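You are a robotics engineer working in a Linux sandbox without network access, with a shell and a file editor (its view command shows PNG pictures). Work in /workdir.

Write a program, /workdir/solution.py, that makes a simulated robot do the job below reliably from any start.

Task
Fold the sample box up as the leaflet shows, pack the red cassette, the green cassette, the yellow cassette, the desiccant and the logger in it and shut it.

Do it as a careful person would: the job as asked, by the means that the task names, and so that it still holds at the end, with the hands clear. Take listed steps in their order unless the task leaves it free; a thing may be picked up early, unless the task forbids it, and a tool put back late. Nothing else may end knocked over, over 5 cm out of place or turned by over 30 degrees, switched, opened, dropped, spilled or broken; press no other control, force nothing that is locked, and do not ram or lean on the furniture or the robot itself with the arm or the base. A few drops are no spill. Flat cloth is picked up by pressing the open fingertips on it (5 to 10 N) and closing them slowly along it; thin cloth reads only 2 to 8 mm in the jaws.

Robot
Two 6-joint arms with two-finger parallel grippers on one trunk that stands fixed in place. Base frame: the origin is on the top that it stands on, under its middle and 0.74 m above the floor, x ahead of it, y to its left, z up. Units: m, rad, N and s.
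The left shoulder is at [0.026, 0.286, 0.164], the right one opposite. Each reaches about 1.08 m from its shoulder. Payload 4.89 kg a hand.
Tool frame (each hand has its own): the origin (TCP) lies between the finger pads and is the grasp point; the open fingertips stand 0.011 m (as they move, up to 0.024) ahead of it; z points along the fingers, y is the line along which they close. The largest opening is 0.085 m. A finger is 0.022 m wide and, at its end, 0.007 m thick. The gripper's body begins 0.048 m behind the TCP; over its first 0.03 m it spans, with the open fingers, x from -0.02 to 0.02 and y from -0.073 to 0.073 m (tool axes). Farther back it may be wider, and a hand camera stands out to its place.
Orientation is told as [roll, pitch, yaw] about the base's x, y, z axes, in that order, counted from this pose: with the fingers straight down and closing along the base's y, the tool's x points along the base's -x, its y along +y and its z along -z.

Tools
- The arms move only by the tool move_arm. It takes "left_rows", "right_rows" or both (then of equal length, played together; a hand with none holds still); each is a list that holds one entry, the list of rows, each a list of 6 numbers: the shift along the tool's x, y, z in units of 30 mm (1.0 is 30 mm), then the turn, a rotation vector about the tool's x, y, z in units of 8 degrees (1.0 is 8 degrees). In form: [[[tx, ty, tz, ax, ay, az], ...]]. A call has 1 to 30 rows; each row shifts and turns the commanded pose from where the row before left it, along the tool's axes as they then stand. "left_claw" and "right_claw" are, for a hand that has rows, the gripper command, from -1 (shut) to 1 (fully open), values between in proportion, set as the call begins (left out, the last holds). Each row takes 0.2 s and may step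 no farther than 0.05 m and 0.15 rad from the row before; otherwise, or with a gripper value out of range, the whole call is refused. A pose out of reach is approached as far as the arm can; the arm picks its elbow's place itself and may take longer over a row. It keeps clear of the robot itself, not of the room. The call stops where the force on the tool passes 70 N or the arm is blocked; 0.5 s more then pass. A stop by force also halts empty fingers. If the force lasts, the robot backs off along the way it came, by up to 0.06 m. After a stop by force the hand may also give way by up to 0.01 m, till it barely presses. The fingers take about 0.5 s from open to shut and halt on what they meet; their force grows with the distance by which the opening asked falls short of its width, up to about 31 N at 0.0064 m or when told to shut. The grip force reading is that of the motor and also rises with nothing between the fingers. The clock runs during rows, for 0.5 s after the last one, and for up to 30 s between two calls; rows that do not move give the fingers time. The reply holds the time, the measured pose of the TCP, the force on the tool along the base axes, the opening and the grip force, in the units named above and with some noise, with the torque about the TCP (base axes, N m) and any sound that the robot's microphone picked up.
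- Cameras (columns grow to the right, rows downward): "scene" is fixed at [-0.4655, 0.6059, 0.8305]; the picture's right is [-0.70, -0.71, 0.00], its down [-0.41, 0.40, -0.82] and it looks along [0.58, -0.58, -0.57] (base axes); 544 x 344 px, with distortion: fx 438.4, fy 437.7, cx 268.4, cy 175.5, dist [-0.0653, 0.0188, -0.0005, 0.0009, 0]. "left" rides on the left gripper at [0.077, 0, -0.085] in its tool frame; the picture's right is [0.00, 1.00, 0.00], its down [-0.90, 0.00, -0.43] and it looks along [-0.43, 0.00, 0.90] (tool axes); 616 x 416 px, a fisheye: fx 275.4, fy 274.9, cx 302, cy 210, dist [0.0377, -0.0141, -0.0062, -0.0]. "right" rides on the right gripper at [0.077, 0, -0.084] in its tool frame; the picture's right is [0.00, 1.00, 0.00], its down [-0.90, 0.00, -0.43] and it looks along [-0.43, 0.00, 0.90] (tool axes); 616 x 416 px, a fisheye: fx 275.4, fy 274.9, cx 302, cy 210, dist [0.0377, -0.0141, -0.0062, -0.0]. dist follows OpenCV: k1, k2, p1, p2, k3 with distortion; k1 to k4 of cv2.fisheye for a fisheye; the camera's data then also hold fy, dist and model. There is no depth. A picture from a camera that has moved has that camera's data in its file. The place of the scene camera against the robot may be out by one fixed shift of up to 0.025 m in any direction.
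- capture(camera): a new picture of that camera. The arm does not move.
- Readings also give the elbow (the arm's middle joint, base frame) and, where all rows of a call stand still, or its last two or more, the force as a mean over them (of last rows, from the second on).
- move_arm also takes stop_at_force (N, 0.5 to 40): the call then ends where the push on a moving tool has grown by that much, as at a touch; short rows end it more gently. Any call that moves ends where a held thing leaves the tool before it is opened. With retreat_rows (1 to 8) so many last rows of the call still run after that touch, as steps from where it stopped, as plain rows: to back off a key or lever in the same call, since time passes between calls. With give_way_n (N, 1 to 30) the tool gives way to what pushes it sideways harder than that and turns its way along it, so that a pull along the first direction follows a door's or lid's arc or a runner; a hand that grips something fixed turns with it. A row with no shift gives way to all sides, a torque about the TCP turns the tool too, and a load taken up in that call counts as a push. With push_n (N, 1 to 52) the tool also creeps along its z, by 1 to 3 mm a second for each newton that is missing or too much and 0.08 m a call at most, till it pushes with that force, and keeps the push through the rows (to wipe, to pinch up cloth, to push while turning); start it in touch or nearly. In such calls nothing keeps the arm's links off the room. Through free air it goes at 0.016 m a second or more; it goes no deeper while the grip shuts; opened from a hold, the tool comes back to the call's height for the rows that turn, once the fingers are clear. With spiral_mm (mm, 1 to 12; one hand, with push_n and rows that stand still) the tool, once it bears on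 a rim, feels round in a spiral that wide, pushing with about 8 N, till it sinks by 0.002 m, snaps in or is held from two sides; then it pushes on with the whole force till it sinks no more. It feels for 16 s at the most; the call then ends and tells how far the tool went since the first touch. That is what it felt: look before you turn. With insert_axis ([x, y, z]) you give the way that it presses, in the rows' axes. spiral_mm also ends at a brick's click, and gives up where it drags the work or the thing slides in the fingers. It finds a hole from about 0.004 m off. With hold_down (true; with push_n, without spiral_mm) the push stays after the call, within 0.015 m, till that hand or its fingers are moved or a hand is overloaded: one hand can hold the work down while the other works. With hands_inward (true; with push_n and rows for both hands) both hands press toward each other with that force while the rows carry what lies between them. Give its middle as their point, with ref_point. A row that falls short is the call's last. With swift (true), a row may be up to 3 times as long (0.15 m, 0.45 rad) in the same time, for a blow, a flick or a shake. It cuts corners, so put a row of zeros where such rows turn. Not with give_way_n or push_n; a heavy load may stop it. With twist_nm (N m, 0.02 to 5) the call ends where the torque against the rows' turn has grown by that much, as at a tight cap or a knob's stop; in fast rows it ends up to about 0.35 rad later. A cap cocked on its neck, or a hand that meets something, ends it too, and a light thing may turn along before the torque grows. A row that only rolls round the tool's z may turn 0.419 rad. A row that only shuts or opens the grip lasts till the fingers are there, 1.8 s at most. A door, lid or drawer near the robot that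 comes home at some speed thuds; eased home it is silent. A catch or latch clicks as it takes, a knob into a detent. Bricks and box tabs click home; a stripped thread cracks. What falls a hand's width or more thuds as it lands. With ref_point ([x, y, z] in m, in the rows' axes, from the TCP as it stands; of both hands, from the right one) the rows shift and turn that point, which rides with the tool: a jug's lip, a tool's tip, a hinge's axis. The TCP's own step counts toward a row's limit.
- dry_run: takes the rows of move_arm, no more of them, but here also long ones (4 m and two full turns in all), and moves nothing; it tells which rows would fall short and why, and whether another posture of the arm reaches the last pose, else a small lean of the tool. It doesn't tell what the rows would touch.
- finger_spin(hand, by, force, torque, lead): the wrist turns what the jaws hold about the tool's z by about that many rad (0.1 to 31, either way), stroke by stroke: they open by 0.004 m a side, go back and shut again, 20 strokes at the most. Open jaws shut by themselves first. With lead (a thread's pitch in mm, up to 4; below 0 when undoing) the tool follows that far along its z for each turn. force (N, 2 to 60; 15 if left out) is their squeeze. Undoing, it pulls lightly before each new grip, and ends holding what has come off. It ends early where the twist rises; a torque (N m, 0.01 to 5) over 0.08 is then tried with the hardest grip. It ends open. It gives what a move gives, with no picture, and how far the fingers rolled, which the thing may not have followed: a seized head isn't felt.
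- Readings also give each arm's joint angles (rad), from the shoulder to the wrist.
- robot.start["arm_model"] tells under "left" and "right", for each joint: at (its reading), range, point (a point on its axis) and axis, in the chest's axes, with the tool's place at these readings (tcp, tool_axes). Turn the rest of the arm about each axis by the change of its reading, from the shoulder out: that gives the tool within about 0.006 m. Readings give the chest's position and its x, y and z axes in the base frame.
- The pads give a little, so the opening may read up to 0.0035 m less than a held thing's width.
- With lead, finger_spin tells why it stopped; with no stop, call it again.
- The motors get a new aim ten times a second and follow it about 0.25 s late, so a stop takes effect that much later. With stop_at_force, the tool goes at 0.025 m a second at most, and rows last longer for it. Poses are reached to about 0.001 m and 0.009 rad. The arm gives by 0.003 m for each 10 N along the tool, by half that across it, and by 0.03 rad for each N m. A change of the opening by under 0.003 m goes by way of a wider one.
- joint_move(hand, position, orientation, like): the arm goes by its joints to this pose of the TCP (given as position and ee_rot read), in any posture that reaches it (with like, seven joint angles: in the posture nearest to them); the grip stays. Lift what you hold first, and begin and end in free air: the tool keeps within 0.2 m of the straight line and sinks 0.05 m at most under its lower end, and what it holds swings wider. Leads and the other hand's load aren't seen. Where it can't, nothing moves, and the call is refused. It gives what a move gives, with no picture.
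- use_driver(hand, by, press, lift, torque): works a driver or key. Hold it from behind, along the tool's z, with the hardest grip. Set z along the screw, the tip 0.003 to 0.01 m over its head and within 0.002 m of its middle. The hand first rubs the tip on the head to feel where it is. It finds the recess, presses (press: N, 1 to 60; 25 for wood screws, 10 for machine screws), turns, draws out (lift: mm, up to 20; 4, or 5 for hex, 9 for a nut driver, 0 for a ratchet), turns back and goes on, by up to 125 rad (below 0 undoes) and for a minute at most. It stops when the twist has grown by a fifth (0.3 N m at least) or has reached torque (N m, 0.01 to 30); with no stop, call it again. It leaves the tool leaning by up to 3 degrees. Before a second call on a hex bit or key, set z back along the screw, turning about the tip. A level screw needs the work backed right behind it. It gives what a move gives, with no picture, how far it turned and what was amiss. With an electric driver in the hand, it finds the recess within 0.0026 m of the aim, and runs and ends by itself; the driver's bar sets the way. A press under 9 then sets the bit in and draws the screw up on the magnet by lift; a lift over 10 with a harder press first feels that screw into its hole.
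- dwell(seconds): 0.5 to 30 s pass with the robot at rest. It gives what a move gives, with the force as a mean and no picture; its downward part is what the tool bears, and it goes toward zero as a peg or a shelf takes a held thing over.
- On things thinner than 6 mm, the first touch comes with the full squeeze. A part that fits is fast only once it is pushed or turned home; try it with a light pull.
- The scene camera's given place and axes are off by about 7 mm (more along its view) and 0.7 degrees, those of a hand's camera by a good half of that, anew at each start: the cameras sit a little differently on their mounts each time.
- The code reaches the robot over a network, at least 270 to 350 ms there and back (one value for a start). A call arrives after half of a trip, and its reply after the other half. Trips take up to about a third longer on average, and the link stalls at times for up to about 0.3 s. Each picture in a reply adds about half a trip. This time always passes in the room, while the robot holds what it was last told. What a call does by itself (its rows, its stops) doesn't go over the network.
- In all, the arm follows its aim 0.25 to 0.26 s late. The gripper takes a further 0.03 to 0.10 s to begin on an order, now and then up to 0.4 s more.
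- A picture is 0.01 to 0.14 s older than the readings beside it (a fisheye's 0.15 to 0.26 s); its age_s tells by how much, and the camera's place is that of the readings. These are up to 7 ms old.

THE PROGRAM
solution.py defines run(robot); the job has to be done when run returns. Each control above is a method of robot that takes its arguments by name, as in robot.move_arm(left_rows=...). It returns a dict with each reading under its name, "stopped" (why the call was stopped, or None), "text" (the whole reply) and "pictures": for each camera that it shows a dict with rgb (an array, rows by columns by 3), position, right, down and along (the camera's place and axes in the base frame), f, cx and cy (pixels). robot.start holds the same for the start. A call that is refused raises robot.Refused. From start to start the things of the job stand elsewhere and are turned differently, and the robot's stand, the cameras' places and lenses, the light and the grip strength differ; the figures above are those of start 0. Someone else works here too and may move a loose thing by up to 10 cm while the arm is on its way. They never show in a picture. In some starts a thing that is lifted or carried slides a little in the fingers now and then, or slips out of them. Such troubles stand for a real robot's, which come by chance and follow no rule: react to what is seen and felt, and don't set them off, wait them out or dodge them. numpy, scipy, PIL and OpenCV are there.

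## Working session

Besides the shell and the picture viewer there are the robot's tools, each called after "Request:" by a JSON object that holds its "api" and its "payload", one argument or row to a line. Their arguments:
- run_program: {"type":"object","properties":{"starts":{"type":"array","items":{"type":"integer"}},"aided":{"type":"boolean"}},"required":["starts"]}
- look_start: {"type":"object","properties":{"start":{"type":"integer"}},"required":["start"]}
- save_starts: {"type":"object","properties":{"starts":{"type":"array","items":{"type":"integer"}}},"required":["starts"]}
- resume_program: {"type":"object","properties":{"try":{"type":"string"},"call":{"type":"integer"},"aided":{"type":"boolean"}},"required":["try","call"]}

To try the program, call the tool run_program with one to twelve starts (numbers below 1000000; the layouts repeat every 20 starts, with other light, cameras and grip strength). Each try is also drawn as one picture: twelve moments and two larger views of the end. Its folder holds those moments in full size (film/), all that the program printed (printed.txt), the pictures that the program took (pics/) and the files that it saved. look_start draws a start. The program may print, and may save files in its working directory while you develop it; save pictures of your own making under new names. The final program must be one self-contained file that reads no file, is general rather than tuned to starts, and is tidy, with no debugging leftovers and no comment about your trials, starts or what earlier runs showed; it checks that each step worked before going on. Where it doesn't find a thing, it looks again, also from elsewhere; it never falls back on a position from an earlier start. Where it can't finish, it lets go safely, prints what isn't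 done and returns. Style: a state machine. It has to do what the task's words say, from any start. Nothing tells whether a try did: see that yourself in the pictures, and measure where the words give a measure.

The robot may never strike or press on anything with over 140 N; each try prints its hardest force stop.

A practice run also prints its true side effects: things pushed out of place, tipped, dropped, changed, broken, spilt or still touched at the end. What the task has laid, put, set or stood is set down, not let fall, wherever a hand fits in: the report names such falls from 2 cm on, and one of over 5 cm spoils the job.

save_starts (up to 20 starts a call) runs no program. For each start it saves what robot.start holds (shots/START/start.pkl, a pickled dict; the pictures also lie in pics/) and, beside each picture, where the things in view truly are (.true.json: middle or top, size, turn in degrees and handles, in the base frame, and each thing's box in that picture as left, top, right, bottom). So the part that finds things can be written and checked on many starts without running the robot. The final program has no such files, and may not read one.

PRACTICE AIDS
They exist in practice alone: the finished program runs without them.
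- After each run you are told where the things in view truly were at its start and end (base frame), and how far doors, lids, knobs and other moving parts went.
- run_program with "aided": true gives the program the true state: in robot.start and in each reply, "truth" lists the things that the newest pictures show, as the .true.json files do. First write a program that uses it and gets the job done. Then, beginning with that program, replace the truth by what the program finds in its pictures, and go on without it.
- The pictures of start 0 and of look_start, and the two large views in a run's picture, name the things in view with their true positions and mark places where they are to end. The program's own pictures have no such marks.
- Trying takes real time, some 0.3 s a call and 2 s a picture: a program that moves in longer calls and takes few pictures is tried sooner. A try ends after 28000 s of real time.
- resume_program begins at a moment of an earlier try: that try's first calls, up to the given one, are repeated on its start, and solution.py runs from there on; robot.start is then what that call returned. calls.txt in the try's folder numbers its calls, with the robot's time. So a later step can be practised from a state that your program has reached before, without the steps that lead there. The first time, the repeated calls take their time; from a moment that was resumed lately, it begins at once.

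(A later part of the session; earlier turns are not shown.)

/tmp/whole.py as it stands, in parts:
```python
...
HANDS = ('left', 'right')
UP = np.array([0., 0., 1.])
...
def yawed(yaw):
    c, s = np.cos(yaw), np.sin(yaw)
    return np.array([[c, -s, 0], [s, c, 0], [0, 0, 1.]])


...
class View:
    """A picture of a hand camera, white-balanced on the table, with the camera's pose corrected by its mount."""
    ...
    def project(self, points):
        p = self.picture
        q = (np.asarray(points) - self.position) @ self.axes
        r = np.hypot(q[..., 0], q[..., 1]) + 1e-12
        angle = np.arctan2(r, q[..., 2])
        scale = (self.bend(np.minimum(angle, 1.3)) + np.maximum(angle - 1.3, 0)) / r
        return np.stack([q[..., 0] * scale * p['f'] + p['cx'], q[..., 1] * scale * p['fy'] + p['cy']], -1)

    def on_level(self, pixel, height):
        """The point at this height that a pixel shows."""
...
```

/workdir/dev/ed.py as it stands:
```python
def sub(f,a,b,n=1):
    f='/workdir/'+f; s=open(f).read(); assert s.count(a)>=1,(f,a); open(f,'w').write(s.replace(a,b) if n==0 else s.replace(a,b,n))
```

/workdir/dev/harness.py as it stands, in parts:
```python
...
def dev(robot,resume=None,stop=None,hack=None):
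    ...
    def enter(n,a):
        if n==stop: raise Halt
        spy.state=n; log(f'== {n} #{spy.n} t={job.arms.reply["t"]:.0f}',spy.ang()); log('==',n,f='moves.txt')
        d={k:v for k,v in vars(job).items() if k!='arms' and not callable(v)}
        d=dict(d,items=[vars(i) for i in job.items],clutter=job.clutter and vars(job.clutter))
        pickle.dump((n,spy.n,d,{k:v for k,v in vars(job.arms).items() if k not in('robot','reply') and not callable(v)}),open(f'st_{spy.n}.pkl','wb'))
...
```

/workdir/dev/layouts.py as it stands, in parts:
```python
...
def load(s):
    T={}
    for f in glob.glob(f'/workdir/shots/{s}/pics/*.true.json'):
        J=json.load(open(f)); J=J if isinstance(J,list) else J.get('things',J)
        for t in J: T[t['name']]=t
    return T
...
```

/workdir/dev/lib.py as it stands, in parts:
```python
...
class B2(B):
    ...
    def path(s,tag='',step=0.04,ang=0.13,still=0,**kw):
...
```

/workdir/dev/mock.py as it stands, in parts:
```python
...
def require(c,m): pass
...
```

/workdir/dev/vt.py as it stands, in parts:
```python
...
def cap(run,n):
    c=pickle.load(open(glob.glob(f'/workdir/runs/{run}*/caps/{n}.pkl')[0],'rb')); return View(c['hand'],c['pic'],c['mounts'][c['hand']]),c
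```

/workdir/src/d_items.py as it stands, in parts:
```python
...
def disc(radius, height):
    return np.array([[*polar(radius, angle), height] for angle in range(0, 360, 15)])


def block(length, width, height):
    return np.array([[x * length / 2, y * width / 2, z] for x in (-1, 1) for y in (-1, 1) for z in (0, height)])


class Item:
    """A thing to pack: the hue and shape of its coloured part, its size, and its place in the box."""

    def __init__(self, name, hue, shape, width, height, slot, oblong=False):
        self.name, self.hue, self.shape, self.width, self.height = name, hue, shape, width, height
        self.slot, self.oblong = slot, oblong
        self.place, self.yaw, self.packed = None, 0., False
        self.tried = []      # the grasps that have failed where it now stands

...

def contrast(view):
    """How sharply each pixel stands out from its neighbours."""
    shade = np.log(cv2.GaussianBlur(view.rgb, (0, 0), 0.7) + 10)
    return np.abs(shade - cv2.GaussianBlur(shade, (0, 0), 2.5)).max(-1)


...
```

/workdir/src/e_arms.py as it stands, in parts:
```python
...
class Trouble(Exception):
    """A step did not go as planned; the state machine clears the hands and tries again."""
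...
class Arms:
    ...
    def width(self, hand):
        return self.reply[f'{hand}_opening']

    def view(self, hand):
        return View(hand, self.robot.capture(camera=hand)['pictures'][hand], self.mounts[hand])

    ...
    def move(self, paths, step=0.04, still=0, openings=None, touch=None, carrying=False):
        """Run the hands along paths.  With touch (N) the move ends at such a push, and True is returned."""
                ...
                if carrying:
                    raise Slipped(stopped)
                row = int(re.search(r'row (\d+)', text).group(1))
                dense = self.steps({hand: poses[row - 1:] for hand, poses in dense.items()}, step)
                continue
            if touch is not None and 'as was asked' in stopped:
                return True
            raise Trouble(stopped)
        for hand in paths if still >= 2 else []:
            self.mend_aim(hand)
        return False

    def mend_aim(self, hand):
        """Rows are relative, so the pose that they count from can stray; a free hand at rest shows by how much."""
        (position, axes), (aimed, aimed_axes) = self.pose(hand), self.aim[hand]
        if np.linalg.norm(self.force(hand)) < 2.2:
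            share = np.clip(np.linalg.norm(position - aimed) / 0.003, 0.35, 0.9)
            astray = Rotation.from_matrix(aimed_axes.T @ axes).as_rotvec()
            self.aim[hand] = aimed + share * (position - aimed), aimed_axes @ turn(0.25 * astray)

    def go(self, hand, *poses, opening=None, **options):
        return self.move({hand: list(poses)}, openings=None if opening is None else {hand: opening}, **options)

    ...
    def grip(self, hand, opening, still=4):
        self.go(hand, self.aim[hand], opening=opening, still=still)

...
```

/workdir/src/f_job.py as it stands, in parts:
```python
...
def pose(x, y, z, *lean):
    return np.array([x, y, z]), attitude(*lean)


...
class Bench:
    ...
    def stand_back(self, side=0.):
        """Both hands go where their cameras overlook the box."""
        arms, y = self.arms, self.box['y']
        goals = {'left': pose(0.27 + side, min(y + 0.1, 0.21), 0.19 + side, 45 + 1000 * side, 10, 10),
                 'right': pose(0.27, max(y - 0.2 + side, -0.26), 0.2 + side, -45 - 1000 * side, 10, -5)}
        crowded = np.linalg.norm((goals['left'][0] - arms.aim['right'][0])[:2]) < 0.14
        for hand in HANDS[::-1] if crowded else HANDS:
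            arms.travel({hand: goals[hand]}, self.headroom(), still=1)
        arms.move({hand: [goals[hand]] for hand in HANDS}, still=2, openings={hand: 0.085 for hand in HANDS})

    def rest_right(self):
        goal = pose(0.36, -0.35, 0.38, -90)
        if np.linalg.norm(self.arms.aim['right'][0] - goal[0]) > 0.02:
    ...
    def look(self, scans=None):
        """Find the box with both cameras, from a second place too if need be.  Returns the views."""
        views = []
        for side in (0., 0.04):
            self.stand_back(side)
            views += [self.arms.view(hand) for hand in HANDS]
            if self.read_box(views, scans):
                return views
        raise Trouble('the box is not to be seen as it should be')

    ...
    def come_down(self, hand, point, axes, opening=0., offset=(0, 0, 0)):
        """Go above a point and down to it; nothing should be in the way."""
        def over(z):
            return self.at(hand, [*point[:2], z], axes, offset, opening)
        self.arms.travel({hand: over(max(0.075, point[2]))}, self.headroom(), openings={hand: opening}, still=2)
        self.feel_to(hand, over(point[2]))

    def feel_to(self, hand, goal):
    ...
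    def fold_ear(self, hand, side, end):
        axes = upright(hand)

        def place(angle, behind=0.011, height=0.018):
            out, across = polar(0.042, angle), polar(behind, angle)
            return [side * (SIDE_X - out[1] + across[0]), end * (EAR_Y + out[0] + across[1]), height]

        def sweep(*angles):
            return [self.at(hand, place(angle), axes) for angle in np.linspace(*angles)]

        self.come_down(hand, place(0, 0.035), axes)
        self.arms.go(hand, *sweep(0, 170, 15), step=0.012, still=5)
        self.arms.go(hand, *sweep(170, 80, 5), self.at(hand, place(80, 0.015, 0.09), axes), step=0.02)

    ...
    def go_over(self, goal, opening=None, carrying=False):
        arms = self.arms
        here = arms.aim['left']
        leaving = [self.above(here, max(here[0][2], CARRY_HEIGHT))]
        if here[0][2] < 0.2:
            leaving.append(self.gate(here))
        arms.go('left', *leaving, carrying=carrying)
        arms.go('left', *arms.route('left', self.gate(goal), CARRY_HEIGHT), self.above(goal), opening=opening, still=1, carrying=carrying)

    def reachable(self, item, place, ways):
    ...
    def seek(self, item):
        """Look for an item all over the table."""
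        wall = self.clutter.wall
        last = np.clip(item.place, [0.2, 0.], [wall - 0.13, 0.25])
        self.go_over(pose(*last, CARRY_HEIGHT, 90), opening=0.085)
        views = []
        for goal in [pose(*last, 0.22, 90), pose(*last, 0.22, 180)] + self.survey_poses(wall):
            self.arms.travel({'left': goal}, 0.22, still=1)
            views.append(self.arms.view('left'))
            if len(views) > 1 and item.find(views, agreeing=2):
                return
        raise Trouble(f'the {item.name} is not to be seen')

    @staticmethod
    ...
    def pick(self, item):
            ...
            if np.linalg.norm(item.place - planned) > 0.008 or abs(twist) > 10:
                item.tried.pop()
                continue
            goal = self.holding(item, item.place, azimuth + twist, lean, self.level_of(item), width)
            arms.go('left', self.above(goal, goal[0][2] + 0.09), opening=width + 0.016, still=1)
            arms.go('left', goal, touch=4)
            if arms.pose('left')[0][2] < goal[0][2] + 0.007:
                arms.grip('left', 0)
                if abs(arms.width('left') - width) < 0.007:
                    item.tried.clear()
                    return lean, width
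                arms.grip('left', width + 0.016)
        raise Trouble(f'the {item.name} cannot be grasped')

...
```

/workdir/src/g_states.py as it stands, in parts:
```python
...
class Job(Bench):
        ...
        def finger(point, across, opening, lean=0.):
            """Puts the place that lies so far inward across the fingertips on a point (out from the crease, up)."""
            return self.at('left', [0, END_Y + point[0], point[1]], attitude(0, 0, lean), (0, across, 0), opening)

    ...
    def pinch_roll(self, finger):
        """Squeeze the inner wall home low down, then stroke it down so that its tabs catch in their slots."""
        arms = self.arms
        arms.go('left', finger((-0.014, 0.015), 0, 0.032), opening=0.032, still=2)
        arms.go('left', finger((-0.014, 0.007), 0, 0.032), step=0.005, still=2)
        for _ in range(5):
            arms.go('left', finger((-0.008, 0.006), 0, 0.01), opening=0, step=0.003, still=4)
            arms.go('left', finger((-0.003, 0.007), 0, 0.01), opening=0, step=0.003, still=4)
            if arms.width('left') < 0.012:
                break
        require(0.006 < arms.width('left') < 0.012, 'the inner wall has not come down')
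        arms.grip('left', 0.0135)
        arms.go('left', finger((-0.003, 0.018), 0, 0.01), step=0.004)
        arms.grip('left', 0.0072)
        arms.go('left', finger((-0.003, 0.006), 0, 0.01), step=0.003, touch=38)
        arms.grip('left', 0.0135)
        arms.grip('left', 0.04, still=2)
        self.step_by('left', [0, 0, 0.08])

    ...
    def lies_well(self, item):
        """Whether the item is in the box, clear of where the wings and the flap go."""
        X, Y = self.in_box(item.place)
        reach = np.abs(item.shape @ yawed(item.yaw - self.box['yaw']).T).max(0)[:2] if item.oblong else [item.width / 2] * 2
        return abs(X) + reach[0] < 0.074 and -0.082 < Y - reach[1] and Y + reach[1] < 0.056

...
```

View /workdir/v/a.png

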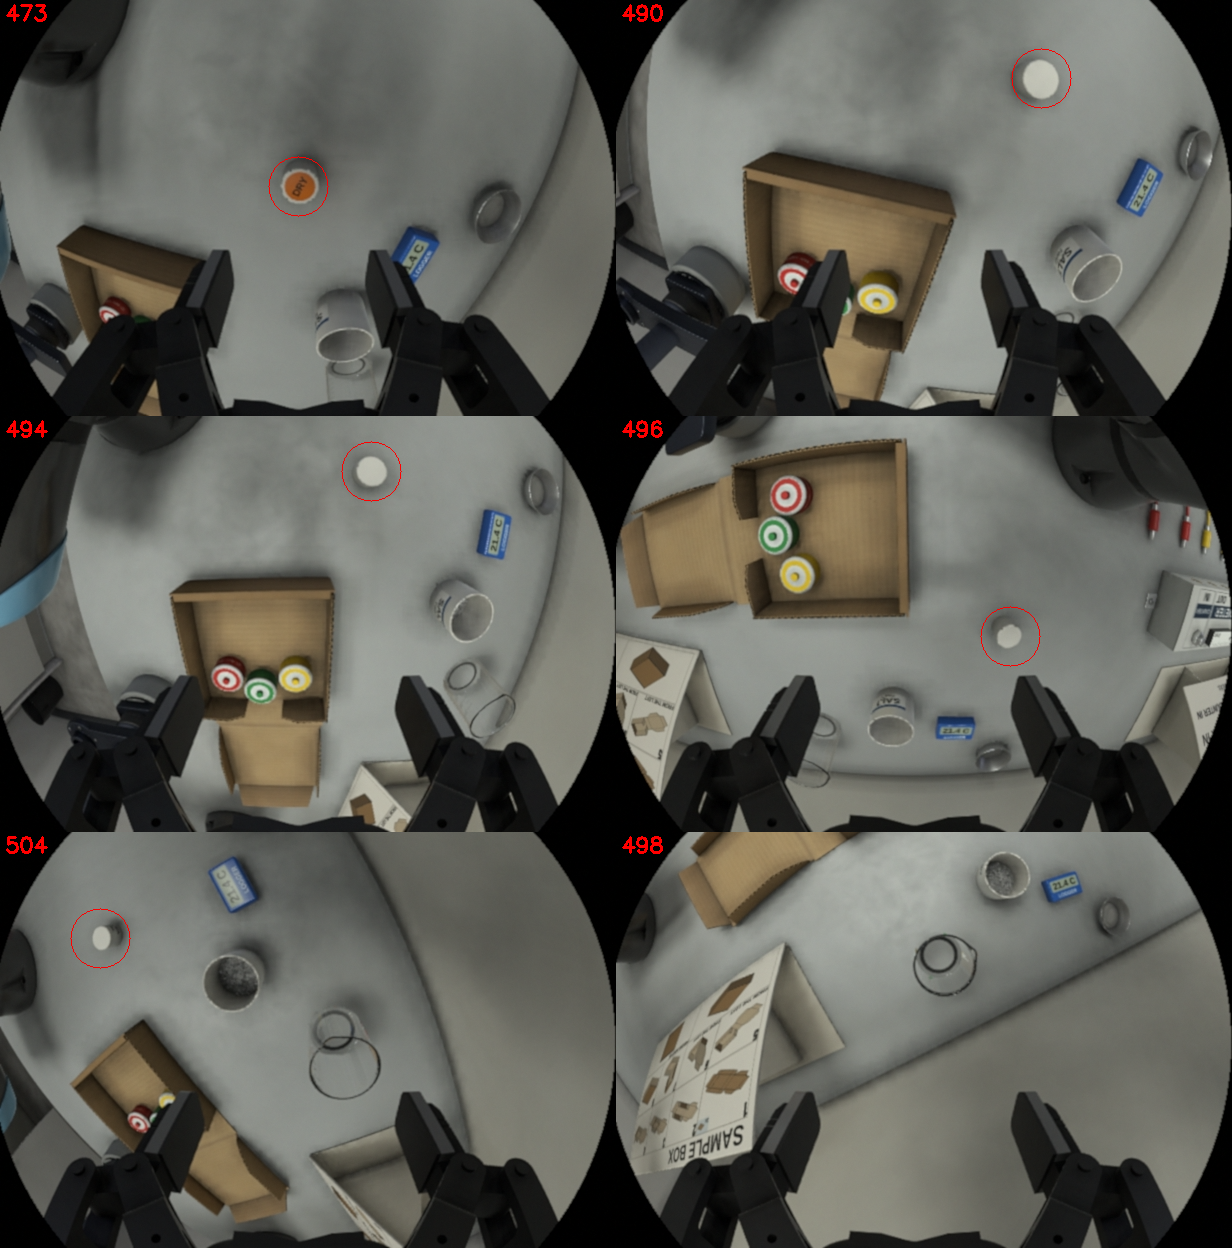

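```bash
cd /workdir; cp -r src src_071; cat > /tmp/e.py <<'E'
exec(open('/workdir/dev/ed.py').read())
D='src/d_items.py'
s=open('/workdir/'+D).read()
a=s.index('class Item:'); b=s.index('def contrast(view)')
new='''def coloured(middle, spread, vivid):
    """A function that marks the pixels of a view that have this hue."""
    def marks(view):
        hue, saturation, _ = cv2.split(cv2.cvtColor(cv2.GaussianBlur(view.rgb, (0, 0), 0.6), cv2.COLOR_RGB2HSV))
        return (np.abs((hue - middle + 180) % 360 - 180) < spread) & (saturation > vivid) & (view.light > 0.13)
    return marks


def pale(view):
    """Marks broad colourless patches that are brighter than what lies around them."""
    around = cv2.medianBlur(np.clip(view.light * 100, 0, 255).astype(np.uint8), 91) / 100
    return ndimage.binary_opening(view.table & (view.light > 1.22 * around), np.ones((9, 9)))


class Item:
    """A thing to pack: its size, its place in the box and its looks, each a colour and the shape of that part.

    The first look is that of the thing standing upright; the others count once it has fallen over.
    """

    def __init__(self, name, looks, width, height, slot, oblong=False):
        self.name, self.looks, self.width, self.height = name, looks, width, height
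        self.slot, self.oblong = slot, oblong
        self.place, self.yaw, self.packed, self.fallen = None, 0., False, False
        self.tried = []      # the grasps that have failed where it now stands

    @staticmethod
    def patches(mask):
        """The pixels of each patch of the mask, with its holes filled."""
        outlines, nesting = cv2.findContours(mask.astype(np.uint8), cv2.RETR_CCOMP, cv2.CHAIN_APPROX_SIMPLE)
        for k, outline in enumerate(outlines):
            if nesting[0, k, 3] < 0 and 50 < cv2.contourArea(cv2.convexHull(outline)) < 30000:
                yield np.argwhere(cv2.fillConvexPoly(np.zeros(mask.shape, np.uint8), cv2.convexHull(outline), 1))[:, ::-1]

    @staticmethod
    def overlap(view, blob, shape, place, yaw):
        """Shift the shape till its picture is centred on the blob; returns how well they cover each other, and where."""
        middle = shape[:, 2].mean()
        target = view.on_level(blob.mean(0), middle)
        corner = blob.min(0) - 20
        seen = np.zeros(np.ptp(blob, axis=0)[::-1] + 41, bool)
        seen[tuple((blob - corner).T[::-1])] = True
        for _ in range(2):
            hull = cv2.convexHull(view.project(shape @ yawed(yaw).T + [*place, 0]).astype(np.float32))[:, 0]
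            moments = cv2.moments(hull)
            centre = np.array([moments['m10'], moments['m01']]) / max(moments['m00'], 1e-6)
            place = place + (target - view.on_level(centre, middle))[:2]
        drawn = cv2.fillConvexPoly(np.zeros(seen.shape, np.uint8), np.round((hull - corner) * 16).astype(np.int32), 1, shift=4) > 0
        common = np.count_nonzero(drawn & seen)
        return common / (len(blob) + max(moments['m00'], common) - common), place, yaw

    def sightings(self, view, level=0.):
        """(fit, place, yaw) for each patch of the picture that looks like this thing."""
        found = []
        for colour, shape in self.looks if self.fallen else self.looks[:1]:
            shape = shape + level * UP
            for blob in self.patches(colour(view)):
                place = view.on_level(blob.mean(0), shape[:, 2].mean())[:2]
                if not (0 < place[0] < 0.8 and -0.45 < place[1] < 0.56):
                    continue
                fit = self.overlap(view, blob, shape, place, 0.)
                if self.oblong and fit[0] > 0.3:
                    for steps in (np.arange(0, 180, 10), np.arange(-6, 7, 1.5)):
                        fit = max((self.overlap(view, blob, shape, fit[1], fit[2] + np.radians(s)) for s in steps), key=lambda f: f[0])
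                if fit[0] > (0.55 if self.fallen else 0.7):
                    found.append(fit)
        return found

    def find(self, views, level=0., near=None, agreeing=1):
        """Set place and yaw to what the views agree on; tells whether the thing was seen."""
        found = [fit for view in views for fit in self.sightings(view, level)
                 if near is None or np.linalg.norm(fit[1] - near) < 0.03]
        if not found:
            return False
        weights, places = np.array([fit[0] for fit in found]) ** 6, np.array([fit[1] for fit in found])
        together = np.linalg.norm(places[:, None] - places, axis=2) < 0.012
        weights = weights * together[np.argmax(together @ weights)]
        if np.count_nonzero(weights) < agreeing:
            return False
        self.place, self.yaw = weights @ places / weights.sum(), found[np.argmax(weights)][2]
        return True


LOGGER = block(0.056, 0.034, 0.02)


def packing_list():
    def cassette(name, colour, slot):
        return Item(f'{name} cassette', [(colour, disc(0.0175, 0.027)), (colour, disc(0.0205, 0.03))], 0.041, 0.032, slot)

    blue = coloured(220, 14, 0.3)
    return [
        cassette('red', coloured(358, 16, 0.25), (-0.045, -0.033)),
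        cassette('green', coloured(140, 30, 0.2), (0., -0.052)),
        cassette('yellow', coloured(53, 10, 0.25), (0.045, -0.033)),
        Item('desiccant', [(coloured(26, 13, 0.3), disc(0.012, 0.03)), (pale, disc(0.0145, 0.03))], 0.03, 0.03, (-0.04, 0.03)),
        Item('logger', [(blue, LOGGER), (blue, block(0.056, 0.02, 0.034))], 0.034, 0.02, (0.025, 0.027), oblong=True),
    ]


'''
open('/workdir/'+D,'w').write(s[:a]+new+s[b:])
sub('src/g_states.py',"item.shape @ yawed","LOGGER @ yawed")
F='src/f_job.py'
sub(F,'''                return
        raise Trouble(f'the {item.name} is not to be seen')''','''                return
        item.fallen = True
        require(item.find(views, agreeing=2), f'the {item.name} is not to be seen')''')
sub(F,"if abs(arms.width('left') - width) < 0.007:","if (item.height if item.fallen else width) - 0.007 < arms.width('left') < width + 0.007:")
sub(F,"self.come_down(hand, place(0, 0.035), axes)","self.come_down(hand, place(0, 0.038), axes)")
# aim mending only after free travel
A='src/e_arms.py'
sub(A,'''        for hand in paths if still >= 2 else []:
            self.mend_aim(hand)
''','')
sub(F,'''        arms.move({hand: [goals[hand]] for hand in HANDS}, still=2, openings={hand: 0.085 for hand in HANDS})
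''','''        arms.move({hand: [goals[hand]] for hand in HANDS}, still=2, openings={hand: 0.085 for hand in HANDS})
        for hand in HANDS:
            arms.mend_aim(hand)
''')
sub(F,'''openings={hand: opening}, still=2)
        self.feel_to''','''openings={hand: opening}, still=2)
        self.arms.mend_aim(hand)
        self.feel_to''')
sub(F,'''opening=opening, still=1, carrying=carrying)
''','''opening=opening, still=2, carrying=carrying)
        arms.mend_aim('left')
''')
sub(A,"share = np.clip(np.linalg.norm(position - aimed) / 0.003, 0.35, 0.9)","share = np.clip(np.linalg.norm(position - aimed) / 0.004, 0.35, 0.9)")
sub(A,"a free hand at rest shows by how much","after a free move, the hand shows by how much")
G='src/g_states.py'
s=open('/workdir/'+G).read()
a=s.index("        for _ in range(5):\n            arms.go('left', finger((-0.008, 0.006)"); b=s.index("        arms.grip('left', 0.0135)\n        arms.grip('left', 0.04, still=2)")
s=s[:a]+'''        for _ in range(8):
            arms.go('left', finger((-0.008, 0.007), 0, 0.01), opening=0, step=0.003, still=4)
            arms.go('left', finger((-0.003, 0.008), 0, 0.01), opening=0, step=0.003, still=4)
            if arms.width('left') < 0.012:
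                break
        require(0.006 < arms.width('left') < 0.012, 'the inner wall has not come down')
        for opening in (0.0072, 0.0072, 0.0062, 0.005):
            arms.grip('left', opening)
            arms.go('left', finger((-0.003, -0.003), 0, 0.01), step=0.003, touch=38)
            if arms.clicks >= 2:
                break
            arms.grip('left', 0.015)
            arms.go('left', finger((-0.003, 0.018), 0, 0.01), step=0.004)
'''+s[b:]
open('/workdir/'+G,'w').write(s)
E
python /tmp/e.py; python dev/mock.py 2>&1 | tail -3
cat > /tmp/t2.py <<'E'
exec(open('/workdir/dev/vt.py').read())
it=packing_list()[3]; it.fallen=True
for n in (490,492,494,496,498,500,502,504):
    try: v,c=cap('071_start25',n)
    except Exception as e: continue
    print(n,[(round(f[0],2),f[1].round(3)) for f in it.sightings(v)])
# false sightings with fallen on, over other runs
import random
fs=sorted(glob.glob('/workdir/runs/071_*/caps/*.pkl')); random.seed(1); random.shuffle(fs)
items=packing_list()
for i in items: i.fallen=True
cnt={i.name:[0,0] for i in items}; k=0
for f in fs:
    c=pickle.load(open(f,'rb'))
    if c['state'] not in('pack','check_packing','survey') or c['hand']!='left': continue
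    k+=1
    if k>150: break
    v=View(c['hand'],c['pic'],c['mounts'][c['hand']])
    for i in items:
        t=c['T'].get(i.name)
        if not t: continue
        for ft in i.sightings(v):
            bad=np.linalg.norm(ft[1]-t['centre'][:2])>0.02 and t['centre'][2]<0.03
            cnt[i.name][int(bad)]+=1
            if bad: print(f[14:],i.name,round(ft[0],2),ft[1].round(3),min(((round(np.linalg.norm(ft[1]-u['centre'][:2]),3),n) for n,u in c['T'].items() if 'centre' in u)))
print(cnt)
E
python /tmp/t2.py | cut -c1-200 | tail -50; grep -n "pinch_roll" -A0 runs/071_start26/moves.txt | cut -c1-200
```

```text
clear_the_way 0 0; square_the_blank 14 30; fold_left_side 31 65; check_folds 44 108; fold_right_side 49 117; check_folds 73 181; fold_back_ears 78 193; check_folds 100 251; fold_front_ears 105 260; check_folds 117 297; raise_front_wall 122 306; check_folds 136 348; roll_front_wall 141 357; press_tabs 162 408; crease_back_wall 172 427; fold_left_wing 202 506; check_folds 225 570; fold_right_wing 230 579; check_folds 244 624; fold_flap 249 635; check_folds 271 689; pack 276 698; pack 290 729; pack 305 763; pack 318 791; pack 331 818; pack 356 870; check_packing 356 870; shut 360 877; pinch_front 365 886; start_lid 368 893; raise_lid 378 922; tuck_flap 392 953; stand_clear 418 1012; The box is folded, packed and shut.
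419 1013.8000000000002
071_start52/caps/16.pkl desiccant 0.74 [ 0.441 -0.141] (np.float64(0.09), 'spare beaker')
071_start52/caps/16.pkl desiccant 0.72 [ 0.513 -0.145] (np.float64(0.095), 'desiccant')
071_start48/caps/24.pkl desiccant 0.75 [ 0.592 -0.407] (np.float64(0.174), 'leaflet')
071_start48/caps/24.pkl desiccant 0.75 [0.535 0.528] (np.float64(0.254), 'weighing dish')
071_start34/caps/18.pkl green cassette 0.65 [ 0.465 -0.087] (np.float64(0.027), 'green cassette')
071_start34/caps/18.pkl yellow cassette 0.76 [0.396 0.2  ] (np.float64(0.026), 'yellow cassette')
071_start34/caps/18.pkl yellow cassette 0.61 [0.395 0.198] (np.float64(0.029), 'yellow cassette')
071_start34/caps/18.pkl desiccant 0.71 [ 0.564 -0.322] (np.float64(0.132), 'leaflet')
071_start34/caps/18.pkl desiccant 0.69 [0.632 0.088] (np.float64(0.147), 'spare beaker')
071_start34/caps/18.pkl desiccant 0.66 [ 0.476 -0.336] (np.float64(0.066), 'leaflet')
071_start34/caps/18.pkl desiccant 0.57 [ 0.391 -0.238] (np.float64(0.134), 'left side')
071_start34/caps/10.pkl red cassette 0.55 [0.329 0.073] (np.float64(0.036), 'red cassette')
071_start34/caps/10.pkl red cassette 0.94 [0.182 0.411] (np.float64(0.298), 'yellow cassette')
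071_start34/caps/10.pkl red cassette 0.7 [0.182 0.405] (np.float64(0.295), 'yellow cassette')
071_start34/caps/10.pkl desiccant 0.61 [ 0.542 -0.436] (np.float64(0.091), 'leaflet')
071_start34/caps/10.pkl desiccant 0.71 [ 0.43  -0.146] (np.float64(0.079), 'green cassette')
071_start34/caps/10.pkl desiccant 0.87 [ 0.359 -0.265] (np.float64(0.102), 'left side')
071_start34/caps/10.pkl desiccant 0.71 [0.302 0.045] (np.float64(0.061), 'logger')
071_start25/caps/20.pkl red cassette 0.68 [0.289 0.016] (np.float64(0.027), 'red cassette')
071_start25/caps/20.pkl desiccant 0.58 [0.727 0.106] (np.float64(0.266), 'spare beaker')
071_start25/caps/20.pkl desiccant 0.85 [ 0.355 -0.086] (np.float64(0.104), 'red cassette')
071_start25/caps/20.pkl desiccant 0.66 [ 0.281 -0.14 ] (np.float64(0.095), 'left side')
071_start25/caps/20.pkl desiccant 0.65 [0.669 0.091] (np.float64(0.207), 'spare beaker')
071_start25/caps/20.pkl desiccant 0.73 [0.624 0.494] (np.float64(0.194), 'weighing dish')
071_start25/caps/520.pkl red cassette 0.6 [0.142 0.089] (np.float64(0.023), 'red cassette')
071_start25/caps/520.pkl desiccant 0.68 [ 0.318 -0.275] (np.float64(0.119), 'leaflet')
071_start25/caps/520.pkl desiccant 0.65 [ 0.442 -0.034] (np.float64(0.083), 'spare beaker')
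071_start35/caps/12.pkl desiccant 0.56 [ 0.623 -0.387] (np.float64(0.121), 'leaflet')
071_start35/caps/501.pkl red cassette 0.88 [0.188 0.507] (np.float64(0.318), 'front wall')
071_start35/caps/501.pkl red cassette 0.8 [0.187 0.433] (np.float64(0.244), 'front wall')
071_start35/caps/501.pkl red cassette 0.64 [0.188 0.502] (np.float64(0.313), 'front wall')
071_start35/caps/501.pkl red cassette 0.57 [0.188 0.429] (np.float64(0.241), 'front wall')
071_start35/caps/501.pkl desiccant 0.64 [ 0.078 -0.168] (np.float64(0.054), 'right wing')
071_start35/caps/501.pkl desiccant 0.59 [0.103 0.523] (np.float64(0.339), 'right front ear')
071_start35/caps/501.pkl desiccant 0.61 [0.205 0.131] (np.float64(0.007), 'logger')
071_start35/caps/501.pkl desiccant 0.86 [0.222 0.071] (np.float64(0.002), 'yellow cassette')
071_start35/caps/22.pkl red cassette 0.9 [0.553 0.141] (np.float64(0.029), 'red cassette')
071_start35/caps/22.pkl red cassette 0.72 [0.551 0.143] (np.float64(0.032), 'red cassette')
071_start35/caps/22.pkl desiccant 0.66 [0.672 0.267] (np.float64(0.093), 'weighing dish')
071_start35/caps/22.pkl desiccant 0.57 [ 0.413 -0.008] (np.float64(0.105), 'spare beaker')
071_start35/caps/22.pkl desiccant 0.75 [0.697 0.335] (np.float64(0.132), 'weighing dish')
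071_start35/caps/22.pkl desiccant 0.83 [0.325 0.537] (np.float64(0.255), 'green cassette')
071_start35/caps/22.pkl desiccant 0.57 [0.047 0.249] (np.float64(0.2), 'logger')
071_start38/caps/443.pkl red cassette 0.95 [0.187 0.507] (np.float64(0.316), 'front wall')
071_start38/caps/443.pkl red cassette 0.82 [0.187 0.433] (np.float64(0.243), 'front wall')
071_start38/caps/443.pkl red cassette 0.68 [0.187 0.502] (np.float64(0.311), 'front wall')
071_start38/caps/443.pkl red cassette 0.58 [0.187 0.43 ] (np.float64(0.239), 'front wall')
071_start38/caps/443.pkl desiccant 0.57 [0.205 0.129] (np.float64(0.005), 'logger')
071_start30/caps/408.pkl desiccant 0.62 [0.647 0.178] (np.float64(0.1), 'logger')
{'red cassette': [180, 161], 'green cassette': [162, 43], 'yellow cassette': [201, 62], 'desiccant': [99, 341], 'logger': [193, 2]}
181:#206 roll_front_wall.pinch_roll l -0.6 72.1 14.3 F 1 3 2 o32.5  | B(170,-18,1) FW=90 IW=52 LBE=88 LFE=90 RBE=88 RFE=90 RS=90 WT=96
182:#207 roll_front_wall.pinch_roll l -0.7 72.2 7.4 F 0 2 4 o32.5  | B(170,-19,1) FW=90 IW=54 LBE=89 LFE=90 RBE=88 RFE=90 RS=91 WT=97
183:#208 roll_front_wall.pinch_roll l -0.2 83.5 7.6 F -3 0 5 o9.3  | B(170,-25,1) FW=90 IW=110 LBE=96 LFE=90 LS=92 RBE=96 RFE=90 WT=70
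184:#209 roll_front_wall.pinch_roll l -1.6 83.5 7.5 F 0 -2 3 o9.3  | B(170,-20,0) FW=90 IW=109 LBE=90 LFE=90 RBE=90 RFE=90 RS=91 WT=71
185:#210 roll_front_wall.pinch_roll l -1.9 83.8 7.1 F 0 0 -2 o13.1  | B(170,-20,0) FW=90 IW=102 LBE=90 LFE=90 RBE=89 RFE=90 RS=91 WT=77
186:#211 roll_front_wall.pinch_roll l -2.0 83.8 17.9 F 1 0 1 o13.1  | B(170,-20,0) FW=90 IW=102 LBE=90 LFE=90 LS=92 RBE=89 RFE=90 WT=77
187:#212 roll_front_wall.pinch_roll l -2.0 83.6 17.8 F 0 0 1 o9.4  | B(170,-20,0) FW=90 IW=102 LBE=90 LFE=90 LS=92 RBE=89 RFE=90 WT=78
188:#213 roll_front_wall.pinch_roll l -1.6 82.9 16.9 F -5 5 31 o9.4 heard: click, click | B(170,-20,0) FW=90 IW=100 LBE=90 LFE=90 LS=92 RBE=89 RFE=90 WT=81
189:#214 roll_front_wall.pinch_roll l -1.6 83.0 16.8 F 0 0 0 o13.6  | B(170,-20,0) FW=90 IW=98 LBE=90 LFE=90 LS=92 RBE=89 RFE=90 WT=81
190:#215 roll_front_wall.pinch_roll l -1.6 83.0 18.7 F -1 0 0 o40.5  | B(170,-20,0) FW=90 IW=98 LBE=90 LFE=90 LS=92 RBE=89 RFE=90 WT=81
191:#216 roll_front_wall.pinch_roll l -2.6 84.0 87.7 F 0 0 -1 o40.5  | B(170,-20,0) FW=90 IW=98 LBE=90 LFE=90 LS=92 RBE=89 RFE=90 WT=81
```

```bash
cd /workdir; cat > /tmp/t2.py <<'E'
exec(open('/workdir/dev/vt.py').read())
def clusters(it,views,minel):
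    found=[]
    for k,v in enumerate(views):
        for f in it.sightings(v):
            d=v.position-[*f[1],0.03]; el=np.degrees(np.arcsin(d[2]/np.linalg.norm(d)))
            if el>minel: found.append((f[0],f[1],el,k))
    if not found: return []
    w=np.array([f[0] for f in found])**6; P=np.array([f[1] for f in found]); T=np.linalg.norm(P[:,None]-P,axis=2)<0.012
    out=[]; used=np.zeros(len(w),bool)
    for i in np.argsort(-(T@w)):
        if used[i]: continue
        used|=T[i]; n=len({found[j][3] for j in np.flatnonzero(T[i])})
        if n>=2: out.append((round(float(T[i]@w),2),n,P[i].round(3).tolist(),[int(found[j][2]) for j in np.flatnonzero(T[i])]))
    return out[:3]
it=packing_list()[3]; it.fallen=True
vs=[cap('071_start25',n)[0] for n in (494,496,498,500,502,504)]
print('true',clusters(it,vs,0),clusters(it,vs,35))
for r in sorted(glob.glob('/workdir/runs/071_*')):
    cs=[pickle.load(open(f,'rb')) for f in glob.glob(r+'/caps/??.pkl')]
    cs=sorted([c for c in cs if c['state']=='survey'],key=lambda c:c['n']); M=cs[-1]['mounts']; T=cs[-1]['T']
    vs=[View(c['hand'],c['pic'],M[c['hand']]) for c in cs if c['hand']=='left']
    for i in packing_list():
        if i.name=='desiccant': i.fallen=True; i.looks=i.looks[1:]
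        cl=clusters(i,vs,35)
        near=lambda p:min(((round(float(np.linalg.norm(np.subtract(p,u['centre'][:2]))),3),n) for n,u in T.items() if 'centre' in u))
        bad=[(c[0],c[1],c[2],near(c[2])) for c in cl if np.linalg.norm(np.subtract(c[2],T[i.name]['centre'][:2]))>0.02 or i.fallen]
        good=[c for c in cl if np.linalg.norm(np.subtract(c[2],T[i.name]['centre'][:2]))<=0.02]
        if bad or (not i.fallen and (not good or good[0][1]<4)): print(r[-7:],i.name,good[:1],bad)
E
python /tmp/t2.py | cut -c1-330
```

```text
true [(1.44, 3, [0.291, 0.304], [74, 56, 50]), (0.18, 2, [0.456, -0.03], [35, 35])] [(1.44, 3, [0.291, 0.304], [74, 56, 50]), (0.18, 2, [0.456, -0.03], [35, 35])]
start21 red cassette [(7.8, 8, [0.285, 0.042], [64, 65, 79, 52, 42, 73, 39, 49])] [(0.76, 2, [0.289, 0.071], (0.029, 'red cassette'))]
start21 green cassette [(7.91, 8, [0.53, 0.116], [42, 44, 47, 41, 67, 70, 44, 74])] [(0.83, 3, [0.51, 0.129], (0.027, 'green cassette')), (0.63, 2, [0.519, 0.137], (0.026, 'green cassette'))]
start21 yellow cassette [(6.32, 8, [0.539, 0.032], [40, 46, 41, 36, 69, 63, 37, 61])] [(1.84, 4, [0.52, 0.05], (0.029, 'yellow cassette'))]
start21 desiccant [] [(0.31, 2, [0.659, 0.101], (0.128, 'green cassette'))]
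start25 red cassette [(6.98, 8, [0.284, -0.01], [58, 74, 57, 85, 46, 37, 70, 45])] [(1.21, 2, [0.288, 0.02], (0.03, 'red cassette'))]
start25 green cassette [(1.65, 2, [0.215, 0.283], [65, 43])] []
start25 desiccant [] [(0.55, 2, [0.462, -0.15], (0.195, 'spare beaker'))]
start26 red cassette [(5.92, 6, [0.381, -0.074], [47, 48, 64, 40, 69, 43])] [(0.99, 3, [0.375, -0.046], (0.029, 'red cassette'))]
start26 green cassette [(6.02, 7, [0.574, 0.101], [39, 41, 38, 70, 71, 44, 73])] [(0.54, 2, [0.55, 0.124], (0.032, 'green cassette'))]
start30 green cassette [(4.04, 6, [0.298, 0.185], [43, 76, 56, 77, 58, 49])] [(0.45, 2, [0.284, 0.155], (0.033, 'green cassette'))]
start30 yellow cassette [(5.89, 7, [0.267, -0.024], [62, 78, 57, 87, 45, 37, 40])] [(0.66, 2, [0.272, 0.004], (0.027, 'yellow cassette'))]
start30 desiccant [] [(0.1, 2, [0.361, -0.228], (0.061, 'left side'))]
start34 green cassette [(6.43, 7, [0.489, -0.097], [36, 38, 49, 36, 69, 52, 46])] [(0.85, 2, [0.468, -0.074], (0.032, 'green cassette'))]
start34 desiccant [] [(0.19, 2, [0.44, -0.143], (0.069, 'green cassette'))]
start35 red cassette [(6.84, 7, [0.576, 0.121], [39, 41, 39, 69, 72, 46, 76])] [(0.72, 2, [0.553, 0.141], (0.029, 'red cassette'))]
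start37 red cassette [(3.93, 4, [0.287, 0.248], [49, 82, 66, 47])] [(1.21, 2, [0.273, 0.215], (0.035, 'red cassette'))]
start37 yellow cassette [(4.45, 5, [0.101, 0.103], [47, 44, 60, 46, 40])] [(0.5, 2, [0.124, 0.116], (0.027, 'yellow cassette'))]
start37 desiccant [] [(0.14, 2, [0.379, -0.264], (0.052, 'left back ear'))]
start38 green cassette [(5.73, 6, [0.6, 0.077], [36, 36, 68, 67, 41, 68])] [(0.79, 2, [0.585, 0.102], (0.029, 'green cassette'))]
start42 red cassette [(7.62, 8, [0.58, 0.253], [37, 35, 46, 45, 56, 60, 58, 75])] [(0.78, 2, [0.548, 0.244], (0.032, 'red cassette'))]
start42 green cassette [(6.16, 7, [0.603, 0.171], [36, 43, 39, 61, 65, 48, 78])] [(0.93, 3, [0.575, 0.178], (0.029, 'green cassette'))]
start42 yellow cassette [(6.48, 7, [0.257, 0.168], [39, 44, 84, 59, 69, 54, 45])] [(0.81, 2, [0.258, 0.142], (0.026, 'yellow cassette'))]
start48 yellow cassette [(5.95, 7, [0.251, 0.036], [53, 65, 66, 82, 51, 41, 38])] [(0.86, 2, [0.256, 0.064], (0.03, 'yellow cassette'))]
start52 green cassette [(6.91, 8, [0.508, 0.062], [44, 49, 46, 38, 74, 70, 40, 68])] [(0.88, 3, [0.49, 0.081], (0.026, 'green cassette'))]
start52 yellow cassette [(6.65, 9, [0.325, -0.028], [52, 54, 72, 54, 77, 45, 36, 74, 47])] [(1.11, 3, [0.325, 0.001], (0.024, 'yellow cassette'))]
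start52 desiccant [] [(0.25, 2, [0.639, 0.09], (0.133, 'green cassette')), (0.21, 2, [0.441, -0.141], (0.09, 'spare beaker'))]
```

```bash
cd /workdir; cat > /tmp/e.py <<'E'
exec(open('/workdir/dev/ed.py').read())
D='src/d_items.py'; F='src/f_job.py'
sub(D,'''    def find(self, views, level=0., near=None, agreeing=1):
        """Set place and yaw to what the views agree on; tells whether the thing was seen."""
        found = [fit for view in views for fit in self.sightings(view, level)
                 if near is None or np.linalg.norm(fit[1] - near) < 0.03]
''','''    def find(self, views, level=0., near=None, agreeing=1, slope=0.):
        """Set place and yaw to what the views agree on; tells whether the thing was seen.

        Sight lines that are flatter than slope do not count: along them anything looks like a disc.
        """
        found = [fit for view in views for fit in self.sightings(view, level)
                 if (near is None or np.linalg.norm(fit[1] - near) < 0.03)
                 and view.position[2] > slope * np.linalg.norm(fit[1] - view.position[:2])]
''')
sub(F,"if len(views) > 1 and item.find(views, agreeing=2):","if len(views) > 1 and item.find(views, agreeing=2, slope=0.75):")
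sub(F,"require(item.find(views, agreeing=2), f'the {item.name} is not to be seen')","require(item.find(views, agreeing=2, slope=0.75), f'the {item.name} is not to be seen')")
sub(F,'''        views = []
        for goal in [pose(*last, 0.22, 90)''','''        views, item.fallen = [], False
        for goal in [pose(*last, 0.22, 90)''')
E
python /tmp/e.py; python dev/mock.py 2>&1 | tail -2 | cut -c1-100; cat solution.py; ls runs/071_start25/st_*; grep -n "==" runs/071_start21/log.txt | head -14; sed -n 70,80p runs/071_start25/log.txt
```

```text
clear_the_way 0 0; square_the_blank 14 30; fold_left_side 31 65; check_folds 44 108; fold_right_side
419 1013.8000000000002
import sys; sys.path.insert(0,'/workdir/dev')
def run(robot):
    import harness
    harness.dev(robot)
runs/071_start25/st_0.pkl
runs/071_start25/st_101.pkl
runs/071_start25/st_121.pkl
runs/071_start25/st_157.pkl
runs/071_start25/st_185.pkl
runs/071_start25/st_233.pkl
runs/071_start25/st_258.pkl
runs/071_start25/st_285.pkl
runs/071_start25/st_295.pkl
runs/071_start25/st_30.pkl
runs/071_start25/st_326.pkl
runs/071_start25/st_356.pkl
runs/071_start25/st_376.pkl
runs/071_start25/st_404.pkl
runs/071_start25/st_419.pkl
runs/071_start25/st_433.pkl
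runs/071_start25/st_469.pkl
runs/071_start25/st_485.pkl
runs/071_start25/st_511.pkl
runs/071_start25/st_537.pkl
runs/071_start25/st_563.pkl
runs/071_start25/st_84.pkl
1:== survey #0 t=0 
2:== clear_the_way #30 t=66 
7:== square_the_blank #64 t=133 
11:== fold_left_side #81 t=162 
14:== fold_right_side #105 t=232 LS=77
18:== fold_back_ears #138 t=315 LS=77
24:== fold_front_ears #186 t=426 LBE=88 LS=68
27:== raise_front_wall #204 t=476 LBE=88 LFE=86 LS=70
30:== roll_front_wall #224 t=529 FW=44 IW=5 LBE=88 LFE=86 LS=70 WT=23
32:== press_tabs #248 t=581 FW=90 IW=109 LBE=90 LFE=90 LS=92 RBE=90 RFE=90 WT=70
35:== press_tabs #272 t=627 FW=51 IW=62 LBE=88 LFE=86 LS=77 WT=46
36:== roll_front_wall #272 t=627 FW=51 IW=62 LBE=88 LFE=86 LS=77 WT=46
39:== press_tabs #309 t=706 FW=88 IW=87 LBE=91 LFE=90 LS=92 RBE=90 RFE=90 WT=69
42:== press_tabs #333 t=752 FW=51 IW=59 LBE=88 LFE=87 LS=79 RFE=86 WT=50
  #464 carry yellow cassette [0.22  0.068]  ('err', [0.2, 0.3], 'z', 0.129, 'tilt', 0)
  #465 read_box (174,101,1) err 1.4 0.4 -0.5 
  #469 set_down yellow cassette [0.221 0.069] True ('err', [2.7, -0.2], 'z', 0.019, 'tilt', 0)
== pack #469 t=1097 BW=3 FW=90 IW=86 LBE=87 LFE=90 LS=90 RBE=88 RS=90 WT=94
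  #476 pick desiccant [0.326 0.304] (0, 0.03) ('err', [0.9, 0.3], 'z', 0.015, 'tilt', 0)
  #478 carry.go_over heard: thud stopped in row 12 (left hand): the held thing left the tool
!! TROUBLE pack #478 stopped in row 12 (left hand): the held thing left the tool; the commanded pose is now the measured one
  #485 read_box (174,101,1) err 0.3 0.1 -0.4 
== pack #485 t=1127 FW=90 IW=86 LBE=87 LFE=90 LS=90 LW=91 LID=-1 WT=94
!! TROUBLE pack #504 the desiccant is not to be seen
  #511 read_box (174,101,1) err 0.3 -0.1 -0.4 
```

```bash
cd /workdir; cat > solution.py <<'E'
import sys; sys.path.insert(0,'/workdir/dev')
def run(robot):
    import harness
    harness.dev(robot,resume='/workdir/runs/065_start31/st_160.pkl',stop='crease_back_wall')
E
```

```text
(no output)
```

Request:
{"api": "resume_program", "payload": {
  "try": "065_start31",
  "call": 160,
  "aided": true
}}

```text
start 31: the program crashed; ended at 392 s after 0 calls; force stops 0; side effects: none; picture: runs/072_start31/film.png
truly, at the start (base frame, m): sample box middle [0.149, -0.244, 0.002], turned -163.0 degrees; red cassette middle [0.44, 0.359, 0.016], turned -123.0 degrees; sample box inside top [0.149, -0.246, 0.003], turned -163.0 degrees; green cassette middle [0.416, 0.028, 0.016], turned -44.0 degrees; yellow cassette middle [0.335, 0.054, 0.016], turned -41.0 degrees; desiccant middle [0.335, 0.224, 0.015], turned 68.0 degrees; logger middle [0.575, 0.084, 0.01], turned 126.0 degrees; salt pot middle [0.459, 0.115, 0.03], turned -79.0 degrees; leaflet middle [0.48, -0.339, 0.133], turned -89.0 degrees; weighing dish middle [0.579, 0.275, 0.012], turned -95.0 degrees; spare beaker middle [0.518, -0.005, 0.048], turned -93.0 degrees; sample box left back ear middle [0.283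, -0.32, 0.002], turned to 0.0 degrees (shut 90.0, open 0.0); sample box left side middle [0.251, -0.213, 0.002], turned to 0.0 degrees (shut 90.0, open 0.0); sample box left lid wing middle [0.306, -0.428, 0.002], turned to 0.0 degrees (shut 90.0, open 0.0); sample box left front ear middle [0.218, -0.106, 0.002], turned to -0.0 degrees (shut 90.0, open 0.0)
truly, at the end (base frame, m): sample box middle [0.171, -0.018, 0.002], turned -180.0 degrees; red cassette middle [0.44, 0.359, 0.016], turned -123.0 degrees; sample box inside top [0.171, -0.019, 0.003], turned -180.0 degrees; green cassette middle [0.416, 0.028, 0.016], turned -44.0 degrees; yellow cassette middle [0.335, 0.054, 0.016], turned -41.0 degrees; desiccant middle [0.335, 0.224, 0.015], turned 68.0 degrees; logger middle [0.575, 0.084, 0.01], turned 126.0 degrees; sample box left front ear middle [0.234, 0.067, 0.036], turned to 88.5 degrees (shut 90.0, open 0.0); sample box left side middle [0.262, -0.017, 0.025], turned to 67.8 degrees (shut 90.0, open 0.0); sample box left lid wing middle [0.268, -0.239, 0.002], turned to 0.1 degrees (shut 90.0, open 0.0); sample box left back ear middle [0.236, -0.102, 0.035], turned to 87.8 degrees (shut 90.0, open 0.0); sample box front wall middle [0.17, 0.094, 0.002], turned to 0.1 degrees (shut 90.0, open 0.0); sample box wall top middle [0.17, 0.123, 0.002], turned to 0.3 degrees (shut 90.0, open 0.0); sample box lid middle [0.172, -0.236, 0.002], turned to -0.4 degrees (shut 90.0, open 0.0); sample box inner wall middle [0.17, 0.151, 0.002], turned to -0.0 degrees (shut 90.0, open 0.0); sample box right front ear middle [0.106, 0.066, 0.036], turned to 89.0 degrees (shut 90.0, open 0.0)
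truly, parts that move: sample box left back ear turns from 90 (shut) to 0 (open) degrees: 0 at the start, 0 to 87.8 on the way, 87.8 at the end; sample box left side turns from 90 (shut) to 0 (open) degrees: 0 at the start, 0 to 67.8 on the way, 67.8 at the end; sample box left lid wing turns from 90 (shut) to 0 (open) degrees: 0 at the start, 0 to 0.1 on the way, 0.1 at the end; sample box left front ear turns from 90 (shut) to 0 (open) degrees: -0 at the start, -0 to 88.5 on the way, 88.5 at the end; sample box front wall turns from 90 (shut) to 0 (open) degrees: 0.1 at the start, 0.1 to 0.1 on the way, 0.1 at the end; sample box wall top turns from 90 (shut) to 0 (open) degrees: 0.3 at the start, 0.3 to 0.3 on the way, 0.3 at the end; sample box lid turns from 90 (shut) to 0 (open) degrees: -0.4 at the start, -0.4 to -0.4 on the way, -0.4 at the end; sample box inner wall turns from 90 (shut) to 0 (open) degrees: -0 at the start, -0 to -0 on the way, -0 at the end
Traceback (most recent call last):
  File "solution.py", line 4, in run
    harness.dev(robot,resume='/workdir/runs/065_start31/st_160.pkl',stop='crease_back_wall')
    ~~~~~~~~~~~^^^^^^^^^^^^^^^^^^^^^^^^^^^^^^^^^^^^^^^^^^^^^^^^^^^^^^^^^^^^^^^^^^^^^^^^^^^^^
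  File "/workdir/dev/harness.py", line 90, in dev
    try: job.run()
         ~~~~~~~^^
  File "/workdir/runs/072_start31/whole.py", line 1104, in run
    state = getattr(self, state)()
  File "/workdir/dev/harness.py", line 59, in g
    if before: before(n,a)
               ~~~~~~^^^^^
  File "/workdir/dev/harness.py", line 72, in enter
    pickle.dump((n,spy.n,d,{k:v for k,v in vars(job.arms).items() if k not in('robot','reply') and not callable(v)}),open(f'st_{spy.n}.pkl','wb'))
    ~~~~~~~~~~~^^^^^^^^^^^^^^^^^^^^^^^^^^^^^^^^^^^^^^^^^^^^^^^^^^^^^^^^^^^^^^^^^^^^^^^^^^^^^^^^^^^^^^^^^^^^^^^^^^^^^^^^^^^^^^^^^^^^^^^^^^^^^^^^^^^
AttributeError: Can't get local object 'coloured.<locals>.marks'
```

```bash
cd /workdir; python - <<'E'
exec(open('/workdir/dev/ed.py').read())
sub('dev/harness.py',"items=[vars(i) for i in job.items]","items=[{k:v for k,v in vars(i).items() if k!='looks'} for i in job.items]")
E
```

```text
(no output)
```

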